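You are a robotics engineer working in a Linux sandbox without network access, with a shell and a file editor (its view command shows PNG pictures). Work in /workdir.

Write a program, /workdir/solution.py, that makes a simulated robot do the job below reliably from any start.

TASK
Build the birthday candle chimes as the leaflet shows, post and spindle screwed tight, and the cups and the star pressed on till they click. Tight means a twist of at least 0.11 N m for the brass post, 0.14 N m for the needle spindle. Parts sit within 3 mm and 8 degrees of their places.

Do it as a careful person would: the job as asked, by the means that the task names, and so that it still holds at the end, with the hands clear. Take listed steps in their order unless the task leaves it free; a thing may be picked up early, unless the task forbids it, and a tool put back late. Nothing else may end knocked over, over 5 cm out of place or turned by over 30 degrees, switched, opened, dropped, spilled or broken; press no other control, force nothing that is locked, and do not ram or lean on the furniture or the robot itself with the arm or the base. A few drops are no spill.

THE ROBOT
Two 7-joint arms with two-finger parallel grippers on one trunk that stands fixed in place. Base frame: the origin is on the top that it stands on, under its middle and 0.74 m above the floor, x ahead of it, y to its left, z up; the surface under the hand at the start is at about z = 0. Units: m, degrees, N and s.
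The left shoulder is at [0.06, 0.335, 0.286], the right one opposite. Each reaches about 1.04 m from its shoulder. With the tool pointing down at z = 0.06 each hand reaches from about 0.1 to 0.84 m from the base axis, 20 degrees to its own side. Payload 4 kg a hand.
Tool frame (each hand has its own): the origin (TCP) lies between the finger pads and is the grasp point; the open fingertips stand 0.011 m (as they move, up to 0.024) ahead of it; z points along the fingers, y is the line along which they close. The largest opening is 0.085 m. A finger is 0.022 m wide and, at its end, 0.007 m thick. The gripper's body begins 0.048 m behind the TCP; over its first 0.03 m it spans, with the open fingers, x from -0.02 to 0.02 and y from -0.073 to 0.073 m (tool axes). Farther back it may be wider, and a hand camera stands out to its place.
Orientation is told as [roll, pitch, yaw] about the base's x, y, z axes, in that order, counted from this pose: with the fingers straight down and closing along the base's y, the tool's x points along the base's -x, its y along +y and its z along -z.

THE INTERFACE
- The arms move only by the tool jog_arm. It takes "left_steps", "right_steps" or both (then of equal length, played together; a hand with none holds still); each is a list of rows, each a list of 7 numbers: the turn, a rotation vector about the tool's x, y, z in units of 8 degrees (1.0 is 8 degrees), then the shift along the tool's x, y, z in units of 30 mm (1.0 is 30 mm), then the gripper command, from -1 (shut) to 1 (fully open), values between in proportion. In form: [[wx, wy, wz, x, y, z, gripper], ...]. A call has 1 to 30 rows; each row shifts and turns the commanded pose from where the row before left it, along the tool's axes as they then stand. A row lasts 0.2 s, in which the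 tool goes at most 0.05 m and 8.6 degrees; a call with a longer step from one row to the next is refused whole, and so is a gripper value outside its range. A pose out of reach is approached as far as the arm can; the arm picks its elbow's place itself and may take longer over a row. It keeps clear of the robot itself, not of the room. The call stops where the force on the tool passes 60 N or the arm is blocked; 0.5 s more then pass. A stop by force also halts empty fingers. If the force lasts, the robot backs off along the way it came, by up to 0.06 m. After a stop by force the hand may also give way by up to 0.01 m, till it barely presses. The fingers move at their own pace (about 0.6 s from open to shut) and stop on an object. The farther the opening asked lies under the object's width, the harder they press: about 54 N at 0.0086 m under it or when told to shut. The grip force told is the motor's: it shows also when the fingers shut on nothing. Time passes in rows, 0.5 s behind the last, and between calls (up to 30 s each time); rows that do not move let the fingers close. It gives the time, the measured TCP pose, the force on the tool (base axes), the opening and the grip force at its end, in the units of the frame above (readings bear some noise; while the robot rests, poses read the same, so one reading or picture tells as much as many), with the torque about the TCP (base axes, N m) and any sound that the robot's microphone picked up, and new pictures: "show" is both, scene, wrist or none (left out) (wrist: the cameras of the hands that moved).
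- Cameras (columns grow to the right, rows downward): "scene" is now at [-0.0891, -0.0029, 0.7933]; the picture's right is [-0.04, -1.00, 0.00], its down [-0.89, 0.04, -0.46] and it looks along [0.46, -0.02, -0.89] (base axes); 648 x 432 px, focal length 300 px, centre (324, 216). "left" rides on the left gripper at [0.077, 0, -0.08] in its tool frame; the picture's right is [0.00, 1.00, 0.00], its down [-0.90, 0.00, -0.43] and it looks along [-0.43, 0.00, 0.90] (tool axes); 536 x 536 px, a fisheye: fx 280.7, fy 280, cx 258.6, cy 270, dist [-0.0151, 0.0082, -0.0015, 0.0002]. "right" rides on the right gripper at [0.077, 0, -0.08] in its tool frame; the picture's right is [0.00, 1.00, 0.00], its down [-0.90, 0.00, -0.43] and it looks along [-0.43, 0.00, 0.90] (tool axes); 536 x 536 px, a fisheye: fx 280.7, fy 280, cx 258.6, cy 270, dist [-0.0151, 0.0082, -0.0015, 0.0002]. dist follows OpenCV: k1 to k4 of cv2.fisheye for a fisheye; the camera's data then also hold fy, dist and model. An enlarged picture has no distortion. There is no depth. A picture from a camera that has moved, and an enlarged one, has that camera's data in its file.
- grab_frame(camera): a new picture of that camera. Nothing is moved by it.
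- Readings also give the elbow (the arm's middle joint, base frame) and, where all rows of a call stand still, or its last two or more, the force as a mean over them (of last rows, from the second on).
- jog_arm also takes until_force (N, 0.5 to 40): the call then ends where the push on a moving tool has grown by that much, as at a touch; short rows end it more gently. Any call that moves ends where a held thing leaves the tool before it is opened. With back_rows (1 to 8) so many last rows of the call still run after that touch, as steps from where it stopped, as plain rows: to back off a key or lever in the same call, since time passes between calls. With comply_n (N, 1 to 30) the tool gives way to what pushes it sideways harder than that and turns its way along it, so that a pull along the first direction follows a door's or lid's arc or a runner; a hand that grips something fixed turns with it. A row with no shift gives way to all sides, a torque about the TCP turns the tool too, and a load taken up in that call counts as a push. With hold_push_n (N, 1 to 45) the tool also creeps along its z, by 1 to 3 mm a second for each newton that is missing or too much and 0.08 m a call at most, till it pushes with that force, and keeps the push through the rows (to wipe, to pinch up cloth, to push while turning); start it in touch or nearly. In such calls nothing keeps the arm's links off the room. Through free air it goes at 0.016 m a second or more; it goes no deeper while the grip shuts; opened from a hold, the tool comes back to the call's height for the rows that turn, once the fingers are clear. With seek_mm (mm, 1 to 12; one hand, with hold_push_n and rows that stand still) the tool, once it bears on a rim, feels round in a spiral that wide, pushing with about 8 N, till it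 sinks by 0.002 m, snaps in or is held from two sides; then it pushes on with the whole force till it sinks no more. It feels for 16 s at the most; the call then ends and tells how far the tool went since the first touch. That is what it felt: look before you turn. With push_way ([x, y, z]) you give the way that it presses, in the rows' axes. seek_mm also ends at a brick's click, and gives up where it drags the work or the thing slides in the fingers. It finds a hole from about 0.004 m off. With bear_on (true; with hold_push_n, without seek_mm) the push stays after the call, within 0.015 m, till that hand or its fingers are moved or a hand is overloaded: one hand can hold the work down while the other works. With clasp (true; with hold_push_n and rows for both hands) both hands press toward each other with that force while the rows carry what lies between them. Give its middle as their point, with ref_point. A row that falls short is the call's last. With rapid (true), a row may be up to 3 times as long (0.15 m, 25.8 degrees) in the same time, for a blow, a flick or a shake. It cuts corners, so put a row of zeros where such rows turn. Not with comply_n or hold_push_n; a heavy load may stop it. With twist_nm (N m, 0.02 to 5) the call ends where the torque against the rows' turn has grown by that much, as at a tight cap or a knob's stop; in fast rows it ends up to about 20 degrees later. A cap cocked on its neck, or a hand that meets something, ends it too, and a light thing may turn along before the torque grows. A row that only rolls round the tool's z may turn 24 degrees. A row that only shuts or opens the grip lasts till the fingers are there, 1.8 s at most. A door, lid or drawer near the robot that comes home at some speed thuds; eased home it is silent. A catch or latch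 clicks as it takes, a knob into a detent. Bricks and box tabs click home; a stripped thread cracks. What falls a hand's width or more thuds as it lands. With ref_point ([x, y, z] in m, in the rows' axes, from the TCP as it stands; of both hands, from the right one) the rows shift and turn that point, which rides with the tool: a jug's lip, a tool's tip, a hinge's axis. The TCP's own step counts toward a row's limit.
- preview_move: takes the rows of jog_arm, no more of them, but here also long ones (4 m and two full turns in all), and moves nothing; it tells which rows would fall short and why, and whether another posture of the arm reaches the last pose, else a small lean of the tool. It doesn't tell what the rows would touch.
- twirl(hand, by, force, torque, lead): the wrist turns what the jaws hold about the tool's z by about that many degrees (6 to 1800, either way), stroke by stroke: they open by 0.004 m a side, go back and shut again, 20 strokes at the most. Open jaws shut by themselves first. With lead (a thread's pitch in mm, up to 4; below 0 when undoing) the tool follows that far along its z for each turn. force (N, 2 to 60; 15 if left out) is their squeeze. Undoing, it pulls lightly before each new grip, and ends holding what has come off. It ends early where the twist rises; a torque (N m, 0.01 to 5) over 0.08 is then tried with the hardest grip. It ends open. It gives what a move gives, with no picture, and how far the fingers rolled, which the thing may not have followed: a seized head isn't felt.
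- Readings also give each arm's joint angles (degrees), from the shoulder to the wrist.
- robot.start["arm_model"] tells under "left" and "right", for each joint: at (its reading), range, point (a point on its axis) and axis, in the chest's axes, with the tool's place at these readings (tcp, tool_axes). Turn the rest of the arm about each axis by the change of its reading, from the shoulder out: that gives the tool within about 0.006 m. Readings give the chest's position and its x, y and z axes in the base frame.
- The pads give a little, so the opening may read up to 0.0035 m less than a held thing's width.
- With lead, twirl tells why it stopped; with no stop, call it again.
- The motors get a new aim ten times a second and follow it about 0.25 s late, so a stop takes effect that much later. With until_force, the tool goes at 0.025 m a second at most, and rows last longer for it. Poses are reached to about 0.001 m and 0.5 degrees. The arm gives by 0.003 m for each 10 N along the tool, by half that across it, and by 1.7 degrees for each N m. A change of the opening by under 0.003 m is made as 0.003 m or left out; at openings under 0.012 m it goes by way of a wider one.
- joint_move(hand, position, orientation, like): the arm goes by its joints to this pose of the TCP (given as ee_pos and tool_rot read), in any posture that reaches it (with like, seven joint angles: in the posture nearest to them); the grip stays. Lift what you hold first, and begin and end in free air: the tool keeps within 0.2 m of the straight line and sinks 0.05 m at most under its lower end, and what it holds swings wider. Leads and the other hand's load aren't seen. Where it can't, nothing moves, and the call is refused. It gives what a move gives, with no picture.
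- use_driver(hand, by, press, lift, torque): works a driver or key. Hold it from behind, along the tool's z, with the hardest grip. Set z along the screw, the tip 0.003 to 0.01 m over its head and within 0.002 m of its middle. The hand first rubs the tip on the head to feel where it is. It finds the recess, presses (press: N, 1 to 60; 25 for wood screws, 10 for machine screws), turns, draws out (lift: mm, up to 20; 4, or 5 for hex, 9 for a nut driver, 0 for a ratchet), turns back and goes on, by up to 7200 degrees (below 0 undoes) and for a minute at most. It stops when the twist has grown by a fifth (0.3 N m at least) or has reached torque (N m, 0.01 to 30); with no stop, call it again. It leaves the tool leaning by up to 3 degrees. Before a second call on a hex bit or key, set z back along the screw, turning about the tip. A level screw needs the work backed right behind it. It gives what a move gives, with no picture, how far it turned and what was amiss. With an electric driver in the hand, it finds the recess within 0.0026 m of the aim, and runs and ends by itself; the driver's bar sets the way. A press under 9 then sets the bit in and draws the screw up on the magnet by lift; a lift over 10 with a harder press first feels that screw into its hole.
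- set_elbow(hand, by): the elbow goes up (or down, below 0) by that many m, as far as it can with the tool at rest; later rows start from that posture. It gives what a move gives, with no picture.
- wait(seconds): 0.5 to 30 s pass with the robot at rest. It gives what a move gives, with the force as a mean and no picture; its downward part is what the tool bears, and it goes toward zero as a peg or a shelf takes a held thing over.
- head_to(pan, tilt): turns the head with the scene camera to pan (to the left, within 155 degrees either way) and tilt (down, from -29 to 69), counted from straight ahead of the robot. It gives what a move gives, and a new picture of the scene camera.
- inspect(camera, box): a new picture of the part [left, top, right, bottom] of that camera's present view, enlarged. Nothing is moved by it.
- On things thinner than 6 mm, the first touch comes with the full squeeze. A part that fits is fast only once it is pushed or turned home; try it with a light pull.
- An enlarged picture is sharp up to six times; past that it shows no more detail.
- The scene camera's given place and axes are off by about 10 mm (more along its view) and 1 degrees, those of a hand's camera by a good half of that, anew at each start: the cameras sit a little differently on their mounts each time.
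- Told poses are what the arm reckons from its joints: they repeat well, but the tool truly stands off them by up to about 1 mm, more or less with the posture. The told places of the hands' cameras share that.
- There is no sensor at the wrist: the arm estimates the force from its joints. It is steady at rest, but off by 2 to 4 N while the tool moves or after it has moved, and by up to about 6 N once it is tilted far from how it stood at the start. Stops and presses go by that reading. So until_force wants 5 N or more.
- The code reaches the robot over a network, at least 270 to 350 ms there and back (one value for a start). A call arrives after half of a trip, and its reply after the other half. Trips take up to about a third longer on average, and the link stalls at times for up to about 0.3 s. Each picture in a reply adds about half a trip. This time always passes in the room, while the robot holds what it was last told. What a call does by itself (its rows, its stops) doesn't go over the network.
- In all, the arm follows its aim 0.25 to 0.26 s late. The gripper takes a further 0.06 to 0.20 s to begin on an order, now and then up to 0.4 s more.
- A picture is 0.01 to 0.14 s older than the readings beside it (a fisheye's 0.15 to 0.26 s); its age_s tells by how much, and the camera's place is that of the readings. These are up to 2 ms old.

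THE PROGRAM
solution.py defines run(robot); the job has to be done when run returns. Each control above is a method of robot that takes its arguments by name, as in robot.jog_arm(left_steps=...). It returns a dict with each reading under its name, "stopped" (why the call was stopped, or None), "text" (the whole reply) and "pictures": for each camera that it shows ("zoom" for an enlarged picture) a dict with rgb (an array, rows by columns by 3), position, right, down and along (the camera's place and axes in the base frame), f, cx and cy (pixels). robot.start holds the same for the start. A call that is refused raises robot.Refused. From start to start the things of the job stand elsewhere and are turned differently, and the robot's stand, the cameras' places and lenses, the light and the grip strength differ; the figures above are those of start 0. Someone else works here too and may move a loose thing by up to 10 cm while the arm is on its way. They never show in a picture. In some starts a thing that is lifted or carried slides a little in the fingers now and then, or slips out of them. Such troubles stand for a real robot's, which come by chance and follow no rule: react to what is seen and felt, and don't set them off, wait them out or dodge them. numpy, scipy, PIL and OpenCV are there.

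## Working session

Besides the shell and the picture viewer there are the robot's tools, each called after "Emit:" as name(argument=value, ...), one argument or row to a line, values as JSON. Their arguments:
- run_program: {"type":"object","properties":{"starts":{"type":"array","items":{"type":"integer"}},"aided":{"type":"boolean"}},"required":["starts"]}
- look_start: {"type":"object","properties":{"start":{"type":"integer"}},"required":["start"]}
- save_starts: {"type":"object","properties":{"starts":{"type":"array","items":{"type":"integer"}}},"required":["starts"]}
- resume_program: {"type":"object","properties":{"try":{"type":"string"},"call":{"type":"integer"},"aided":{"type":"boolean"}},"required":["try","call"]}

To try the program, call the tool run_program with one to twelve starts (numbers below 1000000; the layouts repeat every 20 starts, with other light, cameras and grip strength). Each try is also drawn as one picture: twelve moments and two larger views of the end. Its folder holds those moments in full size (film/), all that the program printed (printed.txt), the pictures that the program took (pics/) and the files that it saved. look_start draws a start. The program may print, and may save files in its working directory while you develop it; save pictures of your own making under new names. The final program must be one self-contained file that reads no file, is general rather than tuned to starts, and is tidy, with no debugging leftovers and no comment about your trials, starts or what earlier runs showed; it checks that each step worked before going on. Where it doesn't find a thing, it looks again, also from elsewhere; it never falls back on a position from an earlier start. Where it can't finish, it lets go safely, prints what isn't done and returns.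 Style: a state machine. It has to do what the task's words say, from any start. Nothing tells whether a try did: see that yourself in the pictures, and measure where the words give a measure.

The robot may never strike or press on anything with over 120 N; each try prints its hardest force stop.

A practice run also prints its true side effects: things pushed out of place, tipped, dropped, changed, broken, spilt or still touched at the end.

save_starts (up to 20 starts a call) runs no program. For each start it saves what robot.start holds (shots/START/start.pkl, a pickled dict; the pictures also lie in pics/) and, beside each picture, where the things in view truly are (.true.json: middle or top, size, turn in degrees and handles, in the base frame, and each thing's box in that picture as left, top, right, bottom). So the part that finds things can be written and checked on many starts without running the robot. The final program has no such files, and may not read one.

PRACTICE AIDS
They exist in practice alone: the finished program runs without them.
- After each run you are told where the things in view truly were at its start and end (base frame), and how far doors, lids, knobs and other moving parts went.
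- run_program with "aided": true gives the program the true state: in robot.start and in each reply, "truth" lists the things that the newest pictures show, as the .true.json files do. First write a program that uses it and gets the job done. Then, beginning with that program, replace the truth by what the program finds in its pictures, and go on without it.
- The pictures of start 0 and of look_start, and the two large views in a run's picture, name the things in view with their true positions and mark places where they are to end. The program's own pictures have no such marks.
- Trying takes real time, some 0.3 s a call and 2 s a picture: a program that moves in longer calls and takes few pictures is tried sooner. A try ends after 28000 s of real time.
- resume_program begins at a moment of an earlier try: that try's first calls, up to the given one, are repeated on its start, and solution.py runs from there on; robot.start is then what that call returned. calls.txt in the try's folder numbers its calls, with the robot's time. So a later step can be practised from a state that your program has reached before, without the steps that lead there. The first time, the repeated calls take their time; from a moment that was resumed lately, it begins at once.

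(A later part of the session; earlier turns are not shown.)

Emit:
run_program(
  starts=[52,53,54,55,56,57,58,59,60,63,65,69],
  aided=true,
)

```text
start 52: the program ran to its end; ended at 1637 s after 1001 calls; force stops 0; side effects: none; picture: runs/026_start52/film.png
truly, at the start (base frame, m): blue chime base middle [0.335, -0.044, 0.019], turned -89.0 degrees; red chime candle middle [0.407, 0.291, 0.051], turned -89.0 degrees; red chime candle middle [0.408, 0.232, 0.051], turned -89.0 degrees; red chime candle middle [0.41, 0.172, 0.051], turned -89.0 degrees; red chime candle middle [0.411, 0.112, 0.051], turned -89.0 degrees; steel bell bracket middle [0.268, -0.263, 0.039], turned -88.0 degrees; copper bell middle [0.185, -0.279, 0.01], turned 159.0 degrees; copper bell middle [0.455, -0.177, 0.017], turned -148.0 degrees; brass vane wheel middle [0.454, -0.418, 0.053], turned -73.0 degrees; brass candle cup middle [0.224, 0.372, 0.017], turned -164.0 degrees; brass candle cup middle [0.188, 0.063, 0.017], turned -73.0 degrees; brass candle cup middle [0.173, 0.173, 0.017], turned 180.0 degrees; brass candle cup middle [0.215, 0.244, 0.017], turned -53.0 degrees; brass post middle [0.351, -0.215, 0.061], turned -88.0 degrees; needle spindle middle [0.191, -0.095, 0.008], turned 168.0 degrees; yellow star middle [0.187, -0.434, 0.006], turned -141.0 degrees
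truly, at the end (base frame, m): blue chime base middle [0.334, -0.044, 0.019], turned -90.0 degrees; red chime candle middle [0.376, -0.001, 0.071], turned -134.0 degrees; red chime candle middle [0.291, -0.002, 0.071], turned -119.0 degrees; red chime candle middle [0.377, -0.087, 0.071], turned -103.0 degrees; red chime candle middle [0.292, -0.087, 0.071], turned -103.0 degrees; steel bell bracket middle [0.334, -0.043, 0.123], turned -90.0 degrees; copper bell middle [0.335, 0.0, 0.124], turned -156.0 degrees; copper bell middle [0.04, -0.223, 0.01], turned -114.0 degrees; brass vane wheel middle [0.452, -0.422, 0.053], turned -73.0 degrees; brass candle cup middle [0.377, -0.086, 0.03], turned -152.0 degrees; brass candle cup middle [0.377, -0.001, 0.03], turned -102.0 degrees; brass candle cup middle [0.292, -0.002, 0.03], turned 166.0 degrees; brass candle cup middle [0.292, -0.087, 0.03], turned -82.0 degrees; brass post middle [0.334, -0.044, 0.075], turned -79.0 degrees; needle spindle middle [0.334, -0.044, 0.158], turned 12.0 degrees; yellow star middle [0.187, -0.434, 0.006], turned -141.0 degrees
carry: the cup has left the fingers
carry: the bell has left the fingers
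find: no bell lies where one was expected
Not done: bell, 1 of 2.
Not done: wheel, 1 of 1.
Not done: star, 1 of 1.
end 1637s pos1 cup4 can4 bra1 spi1 bel1 whe0 sta0

start 53: the program ran to its end; ended at 1674 s after 848 calls; force stops 0; side effects: none; picture: runs/026_start53/film.png
truly, at the start (base frame, m): blue chime base middle [0.266, 0.048, 0.019], turned -11.0 degrees; red chime candle middle [0.359, 0.39, 0.051], turned -90.0 degrees; red chime candle middle [0.359, 0.33, 0.051], turned -90.0 degrees; red chime candle middle [0.359, 0.27, 0.051], turned -90.0 degrees; red chime candle middle [0.359, 0.21, 0.051], turned -90.0 degrees; steel bell bracket middle [0.245, -0.174, 0.039], turned -91.0 degrees; copper bell middle [0.163, -0.306, 0.01], turned -146.0 degrees; copper bell middle [0.449, -0.176, 0.017], turned -34.0 degrees; brass vane wheel middle [0.382, -0.337, 0.053], turned 59.0 degrees; brass candle cup middle [0.221, 0.255, 0.017], turned 179.0 degrees; brass candle cup middle [0.421, 0.24, 0.017], turned 154.0 degrees; brass candle cup middle [0.421, 0.176, 0.017], turned 87.0 degrees; brass candle cup middle [0.229, 0.388, 0.015], turned 129.0 degrees; brass post middle [0.331, -0.13, 0.061], turned -91.0 degrees; needle spindle middle [0.465, -0.076, 0.008], turned 27.0 degrees; yellow star middle [0.288, -0.224, 0.018], turned 5.0 degrees
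truly, at the end (base frame, m): blue chime base middle [0.265, 0.048, 0.019], turned -12.0 degrees; red chime candle middle [0.297, -0.001, 0.071], turned -177.0 degrees; red chime candle middle [0.232, 0.099, 0.071], turned 22.0 degrees; red chime candle middle [0.214, 0.015, 0.071], turned -147.0 degrees; red chime candle middle [0.315, 0.081, 0.071], turned -117.0 degrees; steel bell bracket middle [0.264, 0.048, 0.123], turned -102.0 degrees; copper bell middle [0.274, 0.09, 0.124], turned -39.0 degrees; copper bell middle [0.255, 0.005, 0.124], turned 76.0 degrees; brass vane wheel middle [0.264, 0.048, 0.175], turned 168.0 degrees; brass candle cup middle [0.297, -0.002, 0.03], turned 154.0 degrees; brass candle cup middle [0.214, 0.015, 0.03], turned -173.0 degrees; brass candle cup middle [0.232, 0.098, 0.03], turned 45.0 degrees; brass candle cup middle [0.315, 0.081, 0.03], turned 151.0 degrees; brass post middle [0.265, 0.048, 0.075], turned -73.0 degrees; needle spindle middle [0.265, 0.048, 0.158], turned -15.0 degrees; yellow star middle [0.264, 0.047, 0.238], turned 77.0 degrees
approach: the cup is no longer there
carry: the candle has left the fingers
plan: there is no way to grasp the candle
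plan: there is no way to grasp the candle
carry: the bracket has left the fingers
end 1673s pos1 cup4 can4 bra1 spi1 bel2 whe1 sta1

start 54: the program ran to its end; ended at 1548 s after 773 calls; force stops 0; side effects: none; picture: runs/026_start54/film.png
truly, at the start (base frame, m): blue chime base middle [0.341, 0.04, 0.019], turned -87.0 degrees; red chime candle middle [0.359, 0.39, 0.051], turned -90.0 degrees; red chime candle middle [0.359, 0.33, 0.051], turned -90.0 degrees; red chime candle middle [0.359, 0.27, 0.051], turned -90.0 degrees; red chime candle middle [0.359, 0.21, 0.051], turned -90.0 degrees; steel bell bracket middle [0.29, -0.158, 0.039], turned -91.0 degrees; copper bell middle [0.239, -0.336, 0.017], turned -81.0 degrees; copper bell middle [0.161, -0.214, 0.01], turned -102.0 degrees; brass vane wheel middle [0.402, -0.281, 0.065], turned -91.0 degrees; brass candle cup middle [0.19, 0.115, 0.017], turned -146.0 degrees; brass candle cup middle [0.209, 0.196, 0.017], turned -112.0 degrees; brass candle cup middle [0.454, 0.29, 0.017], turned 78.0 degrees; brass candle cup middle [0.318, 0.487, 0.017], turned 35.0 degrees; brass post middle [0.376, -0.115, 0.061], turned -91.0 degrees; needle spindle middle [0.273, -0.238, 0.021], turned -177.0 degrees; yellow star middle [0.503, -0.266, 0.006], turned 71.0 degrees
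truly, at the end (base frame, m): blue chime base middle [0.339, 0.039, 0.019], turned -87.0 degrees; red chime candle middle [0.299, -0.006, 0.071], turned -159.0 degrees; red chime candle middle [0.379, 0.084, 0.071], turned -131.0 degrees; red chime candle middle [0.294, 0.079, 0.071], turned -133.0 degrees; red chime candle middle [0.383, -0.001, 0.071], turned -93.0 degrees; steel bell bracket middle [0.339, 0.04, 0.123], turned -87.0 degrees; copper bell middle [0.341, -0.004, 0.124], turned 164.0 degrees; copper bell middle [0.337, 0.084, 0.124], turned -37.0 degrees; brass vane wheel middle [0.339, 0.04, 0.175], turned -179.0 degrees; brass candle cup middle [0.379, 0.084, 0.03], turned -174.0 degrees; brass candle cup middle [0.299, -0.005, 0.03], turned -137.0 degrees; brass candle cup middle [0.384, -0.001, 0.03], turned 81.0 degrees; brass candle cup middle [0.294, 0.079, 0.03], turned -36.0 degrees; brass post middle [0.339, 0.039, 0.075], turned -88.0 degrees; needle spindle middle [0.339, 0.039, 0.158], turned -65.0 degrees; yellow star middle [0.339, 0.04, 0.238], turned 92.0 degrees
carry: the candle has left the fingers
carry: the candle has left the fingers
end 1548s pos1 cup4 can4 bra1 spi1 bel2 whe1 sta1

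start 55: the program ran to its end; ended at 1773 s after 898 calls; force stops 0; side effects: none; picture: runs/026_start55/film.png
truly, at the start (base frame, m): blue chime base middle [0.253, 0.027, 0.019], turned -92.0 degrees; red chime candle middle [0.359, 0.39, 0.051], turned -90.0 degrees; red chime candle middle [0.359, 0.33, 0.051], turned -90.0 degrees; red chime candle middle [0.359, 0.27, 0.051], turned -90.0 degrees; red chime candle middle [0.359, 0.21, 0.051], turned -90.0 degrees; steel bell bracket middle [0.287, -0.18, 0.039], turned -95.0 degrees; copper bell middle [0.188, -0.224, 0.01], turned -72.0 degrees; copper bell middle [0.339, -0.243, 0.022], turned -28.0 degrees; brass vane wheel middle [0.401, -0.372, 0.053], turned -46.0 degrees; brass candle cup middle [0.392, 0.15, 0.017], turned 42.0 degrees; brass candle cup middle [0.342, 0.473, 0.017], turned 117.0 degrees; brass candle cup middle [0.218, 0.308, 0.017], turned -164.0 degrees; brass candle cup middle [0.251, 0.467, 0.017], turned -160.0 degrees; brass post middle [0.376, -0.142, 0.061], turned -95.0 degrees; needle spindle middle [0.444, 0.038, 0.008], turned 64.0 degrees; yellow star middle [0.268, -0.399, 0.011], turned 17.0 degrees
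truly, at the end (base frame, m): blue chime base middle [0.252, 0.026, 0.019], turned -93.0 degrees; red chime candle middle [0.208, -0.014, 0.071], turned 177.0 degrees; red chime candle middle [0.297, 0.065, 0.071], turned -153.0 degrees; red chime candle middle [0.213, 0.07, 0.071], turned -42.0 degrees; red chime candle middle [0.293, -0.019, 0.071], turned -137.0 degrees; steel bell bracket middle [0.252, 0.025, 0.123], turned -93.0 degrees; copper bell middle [0.249, -0.018, 0.124], turned -45.0 degrees; copper bell middle [0.254, 0.07, 0.124], turned -1.0 degrees; brass vane wheel middle [0.251, 0.026, 0.175], turned -3.0 degrees; brass candle cup middle [0.212, 0.07, 0.03], turned -22.0 degrees; brass candle cup middle [0.297, 0.066, 0.03], turned 42.0 degrees; brass candle cup middle [0.292, -0.019, 0.03], turned 165.0 degrees; brass candle cup middle [0.208, -0.014, 0.03], turned 124.0 degrees; brass post middle [0.252, 0.026, 0.075], turned -82.0 degrees; needle spindle middle [0.252, 0.026, 0.158], turned -12.0 degrees; yellow star middle [0.309, -0.126, 0.03], turned 137.0 degrees
carry: the candle has left the fingers
approach: the wheel is no longer there
carry: the star has left the fingers
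find: no star lies where one was expected
approach: the star is no longer there
plan: there is no way to grasp the star
approach: the star is no longer there
plan: there is no way to grasp the star
Not done: star, 1 of 1.
end 1773s pos1 cup4 can4 bra1 spi1 bel2 whe1 sta0

start 56: the program ran to its end; ended at 1125 s after 603 calls; force stops 0; side effects: none; picture: runs/026_start56/film.png
truly, at the start (base frame, m): blue chime base middle [0.27, 0.038, 0.019], turned 84.0 degrees; red chime candle middle [0.359, 0.39, 0.051], turned -90.0 degrees; red chime candle middle [0.359, 0.33, 0.051], turned -90.0 degrees; red chime candle middle [0.359, 0.27, 0.051], turned -90.0 degrees; red chime candle middle [0.359, 0.21, 0.051], turned -90.0 degrees; steel bell bracket middle [0.259, -0.15, 0.039], turned -90.0 degrees; copper bell middle [0.435, -0.089, 0.022], turned -64.0 degrees; copper bell middle [0.331, -0.382, 0.01], turned 155.0 degrees; brass vane wheel middle [0.374, -0.27, 0.065], turned -90.0 degrees; brass candle cup middle [0.409, 0.438, 0.017], turned 135.0 degrees; brass candle cup middle [0.429, 0.343, 0.017], turned -71.0 degrees; brass candle cup middle [0.45, 0.008, 0.017], turned 131.0 degrees; brass candle cup middle [0.196, 0.367, 0.017], turned -46.0 degrees; brass post middle [0.344, -0.105, 0.061], turned -90.0 degrees; needle spindle middle [0.181, -0.284, 0.008], turned -70.0 degrees; yellow star middle [0.208, -0.34, 0.009], turned 52.0 degrees
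truly, at the end (base frame, m): blue chime base middle [0.268, 0.039, 0.019], turned 82.0 degrees; red chime candle middle [0.304, -0.009, 0.071], turned -157.0 degrees; red chime candle middle [0.316, 0.076, 0.071], turned -143.0 degrees; red chime candle middle [0.285, 0.166, 0.007], turned -76.0 degrees; red chime candle middle [0.22, 0.003, 0.071], turned -121.0 degrees; steel bell bracket middle [0.259, -0.15, 0.039], turned -90.0 degrees; copper bell middle [0.435, -0.089, 0.022], turned -64.0 degrees; copper bell middle [0.331, -0.382, 0.01], turned 155.0 degrees; brass vane wheel middle [0.374, -0.27, 0.065], turned -90.0 degrees; brass candle cup middle [0.22, 0.002, 0.03], turned 84.0 degrees; brass candle cup middle [0.316, 0.075, 0.03], turned -137.0 degrees; brass candle cup middle [0.232, 0.086, 0.03], turned 109.0 degrees; brass candle cup middle [0.305, -0.009, 0.03], turned -144.0 degrees; brass post middle [0.268, 0.039, 0.075], turned -82.0 degrees; needle spindle middle [0.181, -0.284, 0.008], turned -70.0 degrees; yellow star middle [0.208, -0.34, 0.009], turned 52.0 degrees
carry: the candle has left the fingers
carry: the candle has left the fingers
plan: there is no way to grasp the candle
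plan: there is no way to grasp the candle
plan: there is no way to grasp the candle
plan: there is no way to grasp the candle
plan: there is no way to grasp the candle
Not done: candle, 1 of 4.
Not done: bracket, 1 of 1.
Not done: spindle, 1 of 1.
Not done: bell, 2 of 2.
Not done: wheel, 1 of 1.
Not done: star, 1 of 1.
end 1125s pos1 cup4 can3 bra0 spi0 bel0 whe0 sta0

start 57: the program ran to its end; ended at 1647 s after 825 calls; force stops 0; side effects: none; picture: runs/026_start57/film.png
truly, at the start (base frame, m): blue chime base middle [0.282, -0.17, 0.019], turned -84.0 degrees; red chime candle middle [0.203, 0.179, 0.051], turned -68.0 degrees; red chime candle middle [0.226, 0.123, 0.051], turned -68.0 degrees; red chime candle middle [0.249, 0.068, 0.051], turned -68.0 degrees; red chime candle middle [0.272, 0.012, 0.051], turned -68.0 degrees; steel bell bracket middle [0.256, -0.368, 0.039], turned -89.0 degrees; copper bell middle [0.173, -0.405, 0.01], turned 150.0 degrees; copper bell middle [0.273, -0.609, 0.01], turned 32.0 degrees; brass vane wheel middle [0.392, -0.546, 0.053], turned 172.0 degrees; brass candle cup middle [0.424, 0.156, 0.017], turned -98.0 degrees; brass candle cup middle [0.337, 0.283, 0.017], turned -89.0 degrees; brass candle cup middle [0.435, 0.084, 0.017], turned 120.0 degrees; brass candle cup middle [0.455, -0.039, 0.017], turned -144.0 degrees; brass post middle [0.34, -0.322, 0.061], turned -89.0 degrees; needle spindle middle [0.447, -0.283, 0.015], turned 26.0 degrees; yellow star middle [0.209, -0.327, 0.01], turned 175.0 degrees
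truly, at the end (base frame, m): blue chime base middle [0.279, -0.171, 0.019], turned -85.0 degrees; red chime candle middle [0.241, -0.216, 0.071], turned -79.0 degrees; red chime candle middle [0.234, -0.131, 0.071], turned -93.0 degrees; red chime candle middle [0.325, -0.209, 0.071], turned -108.0 degrees; red chime candle middle [0.319, -0.125, 0.071], turned -94.0 degrees; steel bell bracket middle [0.28, -0.171, 0.123], turned -85.0 degrees; copper bell middle [0.277, -0.128, 0.124], turned 170.0 degrees; copper bell middle [0.284, -0.215, 0.124], turned 112.0 degrees; brass vane wheel middle [0.28, -0.171, 0.175], turned -85.0 degrees; brass candle cup middle [0.234, -0.132, 0.03], turned -93.0 degrees; brass candle cup middle [0.24, -0.216, 0.03], turned 172.0 degrees; brass candle cup middle [0.325, -0.21, 0.03], turned 113.0 degrees; brass candle cup middle [0.318, -0.125, 0.03], turned -156.0 degrees; brass post middle [0.279, -0.171, 0.075], turned -12.0 degrees; needle spindle middle [0.279, -0.171, 0.158], turned -173.0 degrees; yellow star middle [0.202, -0.321, 0.006], turned -152.0 degrees
carry: the post has left the fingers
carry: the post has left the fingers
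pick: the fingers closed to 44 mm instead of 47 mm
review: the left hand cannot rise
review: the left hand cannot rise
review: the left hand cannot rise
review: the left hand cannot rise
review: the left hand cannot rise
review: the left hand cannot rise
review: the left hand cannot rise
review: the left hand cannot rise
review: the left hand cannot rise
review: the left hand cannot rise
review: the left hand cannot rise
review: the left hand cannot rise
review: the left hand cannot rise
review: the left hand cannot rise
review: the left hand cannot rise
Not done: star, 1 of 1.
end 1647s pos1 cup4 can4 bra1 spi1 bel2 whe1 sta0

start 58: the program ran to its end; ended at 1596 s after 798 calls; force stops 0; side effects: none; picture: runs/026_start58/film.png
truly, at the start (base frame, m): blue chime base middle [0.383, 0.159, 0.019], turned 170.0 degrees; red chime candle middle [0.359, 0.49, 0.051], turned -90.0 degrees; red chime candle middle [0.359, 0.43, 0.051], turned -90.0 degrees; red chime candle middle [0.359, 0.37, 0.051], turned -90.0 degrees; red chime candle middle [0.359, 0.31, 0.051], turned -90.0 degrees; steel bell bracket middle [0.17, -0.088, 0.039], turned -79.0 degrees; copper bell middle [0.284, -0.154, 0.022], turned 154.0 degrees; copper bell middle [0.125, -0.12, 0.016], turned -162.0 degrees; brass vane wheel middle [0.243, -0.323, 0.053], turned -99.0 degrees; brass candle cup middle [0.164, 0.227, 0.017], turned -169.0 degrees; brass candle cup middle [0.439, 0.496, 0.017], turned -106.0 degrees; brass candle cup middle [0.202, 0.435, 0.017], turned 82.0 degrees; brass candle cup middle [0.227, 0.553, 0.017], turned -155.0 degrees; brass post middle [0.244, -0.027, 0.061], turned -79.0 degrees; needle spindle middle [0.165, 0.094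, 0.008], turned -123.0 degrees; yellow star middle [0.142, -0.218, 0.012], turned -62.0 degrees
truly, at the end (base frame, m): blue chime base middle [0.382, 0.163, 0.019], turned 167.0 degrees; red chime candle middle [0.414, 0.111, 0.071], turned -163.0 degrees; red chime candle middle [0.332, 0.13, 0.071], turned -47.0 degrees; red chime candle middle [0.434, 0.195, 0.071], turned -117.0 degrees; red chime candle middle [0.351, 0.213, 0.071], turned -133.0 degrees; steel bell bracket middle [0.382, 0.163, 0.123], turned -13.0 degrees; copper bell middle [0.339, 0.172, 0.124], turned -175.0 degrees; copper bell middle [0.425, 0.153, 0.124], turned -145.0 degrees; brass vane wheel middle [0.383, 0.163, 0.175], turned -13.0 degrees; brass candle cup middle [0.414, 0.112, 0.03], turned 148.0 degrees; brass candle cup middle [0.351, 0.214, 0.03], turned -150.0 degrees; brass candle cup middle [0.332, 0.131, 0.03], turned -36.0 degrees; brass candle cup middle [0.433, 0.194, 0.03], turned 112.0 degrees; brass post middle [0.382, 0.163, 0.075], turned -46.0 degrees; needle spindle middle [0.382, 0.163, 0.158], turned 70.0 degrees; yellow star middle [0.383, 0.162, 0.238], turned 167.0 degrees
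carry: the cup has left the fingers
carry: the candle has left the fingers
end 1596s pos1 cup4 can4 bra1 spi1 bel2 whe1 sta1

start 59: the program ran to its end; ended at 1698 s after 834 calls; force stops 0; side effects: none; picture: runs/026_start59/film.png
truly, at the start (base frame, m): blue chime base middle [0.351, -0.063, 0.019], turned -84.0 degrees; red chime candle middle [0.412, 0.311, 0.051], turned -99.0 degrees; red chime candle middle [0.403, 0.252, 0.051], turned -99.0 degrees; red chime candle middle [0.393, 0.193, 0.051], turned -99.0 degrees; red chime candle middle [0.384, 0.134, 0.051], turned -99.0 degrees; steel bell bracket middle [0.271, -0.277, 0.039], turned -88.0 degrees; copper bell middle [0.171, -0.192, 0.01], turned -114.0 degrees; copper bell middle [0.444, -0.289, 0.022], turned -44.0 degrees; brass vane wheel middle [0.409, -0.453, 0.053], turned 79.0 degrees; brass candle cup middle [0.452, 0.222, 0.015], turned -134.0 degrees; brass candle cup middle [0.218, 0.346, 0.017], turned -97.0 degrees; brass candle cup middle [0.269, 0.238, 0.015], turned 178.0 degrees; brass candle cup middle [0.287, 0.1, 0.015], turned 171.0 degrees; brass post middle [0.355, -0.23, 0.061], turned -88.0 degrees; needle spindle middle [0.216, 0.0, 0.008], turned -85.0 degrees; yellow star middle [0.181, -0.353, 0.006], turned -118.0 degrees
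truly, at the end (base frame, m): blue chime base middle [0.349, -0.064, 0.019], turned -87.0 degrees; red chime candle middle [0.305, -0.023, 0.071], turned -125.0 degrees; red chime candle middle [0.309, -0.109, 0.071], turned -142.0 degrees; red chime candle middle [0.394, -0.105, 0.071], turned -127.0 degrees; red chime candle middle [0.389, -0.02, 0.071], turned -126.0 degrees; steel bell bracket middle [0.35, -0.064, 0.123], turned -87.0 degrees; copper bell middle [0.289, -0.146, 0.012], turned 1.0 degrees; copper bell middle [0.348, -0.02, 0.124], turned -10.0 degrees; brass vane wheel middle [0.409, -0.453, 0.053], turned 79.0 degrees; brass candle cup middle [0.309, -0.108, 0.03], turned -103.0 degrees; brass candle cup middle [0.394, -0.104, 0.03], turned -111.0 degrees; brass candle cup middle [0.305, -0.024, 0.03], turned -50.0 degrees; brass candle cup middle [0.39, -0.02, 0.03], turned -68.0 degrees; brass post middle [0.349, -0.064, 0.075], turned -71.0 degrees; needle spindle middle [0.349, -0.064, 0.158], turned 9.0 degrees; yellow star middle [0.181, -0.353, 0.006], turned -118.0 degrees
carry: the candle has left the fingers
carry: the bell has left the fingers
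plan: there is no way to grasp the bell
plan: there is no way to grasp the bell
plan: there is no way to grasp the bell
plan: there is no way to grasp the bell
pick: the fingers closed to 32 mm instead of 36 mm
plan: there is no way to grasp the bell
Not done: bell, 1 of 2.
Not done: wheel, 1 of 1.
Not done: star, 1 of 1.
end 1698s pos1 cup4 can4 bra1 spi1 bel1 whe0 sta0

start 60: the program ran to its end; ended at 1535 s after 795 calls; force stops 0; side effects: none; picture: runs/026_start60/film.png
truly, at the start (base frame, m): blue chime base middle [0.216, 0.05, 0.019], turned 171.0 degrees; red chime candle middle [0.358, 0.387, 0.051], turned -88.0 degrees; red chime candle middle [0.361, 0.327, 0.051], turned -88.0 degrees; red chime candle middle [0.363, 0.267, 0.051], turned -88.0 degrees; red chime candle middle [0.365, 0.207, 0.051], turned -88.0 degrees; steel bell bracket middle [0.256, -0.177, 0.039], turned -97.0 degrees; copper bell middle [0.468, -0.134, 0.016], turned 99.0 degrees; copper bell middle [0.199, -0.207, 0.016], turned 64.0 degrees; brass vane wheel middle [0.416, -0.301, 0.053], turned -91.0 degrees; brass candle cup middle [0.197, 0.421, 0.017], turned 106.0 degrees; brass candle cup middle [0.348, 0.437, 0.015], turned -27.0 degrees; brass candle cup middle [0.182, 0.217, 0.017], turned 95.0 degrees; brass candle cup middle [0.441, 0.328, 0.017], turned -118.0 degrees; brass post middle [0.346, -0.143, 0.061], turned -97.0 degrees; needle spindle middle [0.234, -0.419, 0.008], turned 11.0 degrees; yellow star middle [0.313, -0.151, 0.018], turned 92.0 degrees
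truly, at the end (base frame, m): blue chime base middle [0.212, 0.053, 0.019], turned 169.0 degrees; red chime candle middle [0.245, 0.003, 0.071], turned 171.0 degrees; red chime candle middle [0.162, 0.019, 0.071], turned -175.0 degrees; red chime candle middle [0.262, 0.087, 0.071], turned -128.0 degrees; red chime candle middle [0.178, 0.102, 0.071], turned -129.0 degrees; steel bell bracket middle [0.212, 0.052, 0.123], turned -101.0 degrees; copper bell middle [0.221, 0.096, 0.124], turned -47.0 degrees; copper bell middle [0.204, 0.009, 0.124], turned -162.0 degrees; brass vane wheel middle [0.212, 0.053, 0.175], turned -56.0 degrees; brass candle cup middle [0.162, 0.019, 0.03], turned 50.0 degrees; brass candle cup middle [0.262, 0.086, 0.03], turned -1.0 degrees; brass candle cup middle [0.246, 0.003, 0.03], turned 69.0 degrees; brass candle cup middle [0.179, 0.102, 0.03], turned -159.0 degrees; brass post middle [0.212, 0.053, 0.075], turned -78.0 degrees; needle spindle middle [0.212, 0.053, 0.158], turned 50.0 degrees; yellow star middle [0.213, 0.052, 0.238], turned -101.0 degrees
pick: the bracket has left the fingers
carry: the spindle has left the fingers
carry: the bell has left the fingers
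end 1535s pos1 cup4 can4 bra1 spi1 bel2 whe1 sta1

start 63: the program ran to its end; ended at 2015 s after 1123 calls; force stops 0; side effects: none; picture: runs/026_start63/film.png
truly, at the start (base frame, m): blue chime base middle [0.211, 0.054, 0.019], turned 87.0 degrees; red chime candle middle [0.33, 0.4, 0.051], turned -112.0 degrees; red chime candle middle [0.308, 0.344, 0.051], turned -112.0 degrees; red chime candle middle [0.286, 0.288, 0.051], turned -112.0 degrees; red chime candle middle [0.264, 0.233, 0.051], turned -112.0 degrees; steel bell bracket middle [0.267, -0.176, 0.039], turned -98.0 degrees; copper bell middle [0.224, -0.334, 0.022], turned 9.0 degrees; copper bell middle [0.417, -0.176, 0.022], turned -155.0 degrees; brass vane wheel middle [0.44, -0.333, 0.053], turned 98.0 degrees; brass candle cup middle [0.45, 0.141, 0.017], turned 121.0 degrees; brass candle cup middle [0.161, 0.332, 0.015], turned -101.0 degrees; brass candle cup middle [0.43, 0.304, 0.017], turned 169.0 degrees; brass candle cup middle [0.428, 0.396, 0.017], turned 89.0 degrees; brass post middle [0.358, -0.143, 0.061], turned -98.0 degrees; needle spindle middle [0.383, 0.117, 0.008], turned 77.0 degrees; yellow star middle [0.157, -0.297, 0.006], turned 162.0 degrees
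truly, at the end (base frame, m): blue chime base middle [0.21, 0.053, 0.019], turned 86.0 degrees; red chime candle middle [0.171, 0.098, 0.071], turned 153.0 degrees; red chime candle middle [0.255, 0.093, 0.071], turned -177.0 degrees; red chime candle middle [0.165, 0.014, 0.071], turned 169.0 degrees; red chime candle middle [0.249, 0.008, 0.071], turned -158.0 degrees; steel bell bracket middle [0.21, 0.053, 0.123], turned -92.0 degrees; copper bell middle [0.209, 0.009, 0.124], turned 22.0 degrees; copper bell middle [0.211, 0.097, 0.124], turned -125.0 degrees; brass vane wheel middle [0.21, 0.053, 0.175], turned -180.0 degrees; brass candle cup middle [0.17, 0.098, 0.03], turned 31.0 degrees; brass candle cup middle [0.249, 0.008, 0.03], turned -89.0 degrees; brass candle cup middle [0.165, 0.014, 0.03], turned 75.0 degrees; brass candle cup middle [0.255, 0.093, 0.03], turned 10.0 degrees; brass post middle [0.21, 0.053, 0.075], turned -71.0 degrees; needle spindle middle [0.21, 0.053, 0.158], turned -49.0 degrees; yellow star middle [0.173, 0.063, 0.028], turned -117.0 degrees
carry: the cup has left the fingers
carry: the bracket has left the fingers
insert: the star has left the fingers
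find: no star lies where one was expected
Not done: star, 1 of 1.
end 2014s pos1 cup4 can4 bra1 spi1 bel2 whe1 sta0

start 65: the program ran to its end; ended at 1522 s after 765 calls; force stops 0; side effects: none; picture: runs/026_start65/film.png
truly, at the start (base frame, m): blue chime base middle [0.253, 0.047, 0.019], turned -178.0 degrees; red chime candle middle [0.315, 0.37, 0.051], turned -90.0 degrees; red chime candle middle [0.315, 0.31, 0.051], turned -90.0 degrees; red chime candle middle [0.314, 0.25, 0.051], turned -90.0 degrees; red chime candle middle [0.314, 0.19, 0.051], turned -90.0 degrees; steel bell bracket middle [0.209, -0.15, 0.039], turned -90.0 degrees; copper bell middle [0.344, -0.133, 0.022], turned 177.0 degrees; copper bell middle [0.287, -0.386, 0.01], turned 158.0 degrees; brass vane wheel middle [0.39, -0.309, 0.053], turned 12.0 degrees; brass candle cup middle [0.419, 0.294, 0.017], turned -105.0 degrees; brass candle cup middle [0.408, 0.372, 0.017], turned -105.0 degrees; brass candle cup middle [0.154, 0.245, 0.017], turned -159.0 degrees; brass candle cup middle [0.18, 0.478, 0.017], turned 45.0 degrees; brass post middle [0.294, -0.105, 0.061], turned -90.0 degrees; needle spindle middle [0.138, -0.107, 0.008], turned -123.0 degrees; yellow star middle [0.19, -0.318, 0.018], turned 149.0 degrees
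truly, at the end (base frame, m): blue chime base middle [0.252, 0.047, 0.019], turned 179.0 degrees; red chime candle middle [0.293, 0.003, 0.071], turned 175.0 degrees; red chime candle middle [0.21, 0.091, 0.071], turned -153.0 degrees; red chime candle middle [0.295, 0.088, 0.071], turned -121.0 degrees; red chime candle middle [0.208, 0.006, 0.071], turned -122.0 degrees; steel bell bracket middle [0.251, 0.047, 0.123], turned -90.0 degrees; copper bell middle [0.251, 0.091, 0.124], turned 175.0 degrees; copper bell middle [0.251, 0.003, 0.124], turned 172.0 degrees; brass vane wheel middle [0.252, 0.047, 0.175], turned -1.0 degrees; brass candle cup middle [0.21, 0.091, 0.03], turned -166.0 degrees; brass candle cup middle [0.295, 0.089, 0.03], turned -180.0 degrees; brass candle cup middle [0.293, 0.004, 0.03], turned 140.0 degrees; brass candle cup middle [0.208, 0.006, 0.03], turned 74.0 degrees; brass post middle [0.252, 0.047, 0.075], turned -74.0 degrees; needle spindle middle [0.252, 0.047, 0.158], turned 55.0 degrees; yellow star middle [0.252, 0.047, 0.238], turned 90.0 degrees
carry: the candle has left the fingers
carry: the bracket has left the fingers
end 1522s pos1 cup4 can4 bra1 spi1 bel2 whe1 sta1

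start 69: the program ran to its end; ended at 1464 s after 753 calls; force stops 0; side effects: none; picture: runs/026_start69/film.png
truly, at the start (base frame, m): blue chime base middle [0.194, 0.044, 0.019], turned 171.0 degrees; red chime candle middle [0.377, 0.369, 0.051], turned -92.0 degrees; red chime candle middle [0.374, 0.309, 0.051], turned -92.0 degrees; red chime candle middle [0.372, 0.249, 0.051], turned -92.0 degrees; red chime candle middle [0.37, 0.189, 0.051], turned -92.0 degrees; steel bell bracket middle [0.284, -0.156, 0.039], turned -96.0 degrees; copper bell middle [0.192, -0.159, 0.01], turned -33.0 degrees; copper bell middle [0.209, -0.323, 0.01], turned 40.0 degrees; brass vane wheel middle [0.385, -0.356, 0.053], turned 22.0 degrees; brass candle cup middle [0.173, 0.218, 0.017], turned 164.0 degrees; brass candle cup middle [0.378, 0.058, 0.017], turned -4.0 degrees; brass candle cup middle [0.202, 0.382, 0.017], turned 121.0 degrees; brass candle cup middle [0.37, 0.469, 0.017], turned 171.0 degrees; brass post middle [0.373, -0.12, 0.061], turned -96.0 degrees; needle spindle middle [0.402, -0.195, 0.02], turned -49.0 degrees; yellow star middle [0.411, -0.05, 0.006], turned 6.0 degrees
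truly, at the end (base frame, m): blue chime base middle [0.194, 0.044, 0.019], turned 171.0 degrees; red chime candle middle [0.229, -0.005, 0.071], turned -176.0 degrees; red chime candle middle [0.145, 0.008, 0.071], turned -161.0 degrees; red chime candle middle [0.242, 0.079, 0.071], turned -131.0 degrees; red chime candle middle [0.159, 0.092, 0.071], turned -146.0 degrees; steel bell bracket middle [0.194, 0.044, 0.123], turned -97.0 degrees; copper bell middle [0.189, 0.0, 0.124], turned -13.0 degrees; copper bell middle [0.199, 0.087, 0.124], turned 84.0 degrees; brass vane wheel middle [0.194, 0.044, 0.175], turned 130.0 degrees; brass candle cup middle [0.145, 0.008, 0.03], turned 96.0 degrees; brass candle cup middle [0.159, 0.092, 0.03], turned -15.0 degrees; brass candle cup middle [0.229, -0.005, 0.03], turned 22.0 degrees; brass candle cup middle [0.242, 0.079, 0.03], turned -63.0 degrees; brass post middle [0.194, 0.044, 0.075], turned -57.0 degrees; needle spindle middle [0.194, 0.044, 0.158], turned -149.0 degrees; yellow star middle [0.196, 0.044, 0.238], turned -97.0 degrees
carry: the post has left the fingers
carry: the cup has left the fingers
end 1464s pos1 cup4 can4 bra1 spi1 bel2 whe1 sta1
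```

```bash
cd /workdir && ls && ls dev dev/src && ls runs 2>/dev/null | tail -30; wc -l dev/src/*
```

```text
dev
layouts.txt
pics
runs
shots
solution.py
start0
dev:
ahead.py
base.py
both.sh
build.py
cal0.py
calls.py
data.py
drops.py
ed.py
fix0.pkl
fixes.pkl
found.pkl
geo.py
geo2.py
geo3.py
hard.py
harness.py
inserts.py
jumps.py
lib0.py
lib1.py
logs.py
mock.py
models1.py
mont.py
old_solution.py
recorder.py
selfcol.py
shapefit.py
src
src_020
src_021
src_022
src_025
src_026
src_ctx3
src_ctx4
src_ctx9
survey_exp.py
tr.py
tr2.py
travel.py
trouble.py
true_poses.pkl
twists.py
v0.py
view.py

dev/src:
a_head.py
b_shapes.py
c_parts.py
d_vision.py
e_fit.py
f_search.py
g_hand.py
h_plan.py
i_job.py
022_start35
022_start36
022_start37
022_start39
023_start36
024_start36
025_start40
025_start41
025_start42
025_start43
025_start44
025_start45
025_start46
025_start47
025_start48
025_start49
025_start50
025_start51
026_start52
026_start53
026_start54
026_start55
026_start56
026_start57
026_start58
026_start59
026_start60
026_start63
026_start65
026_start69
  100 dev/src/a_head.py
  150 dev/src/b_shapes.py
  170 dev/src/c_parts.py
   70 dev/src/d_vision.py
  110 dev/src/e_fit.py
  192 dev/src/f_search.py
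  367 dev/src/g_hand.py
  232 dev/src/h_plan.py
  559 dev/src/i_job.py
 1950 total
```

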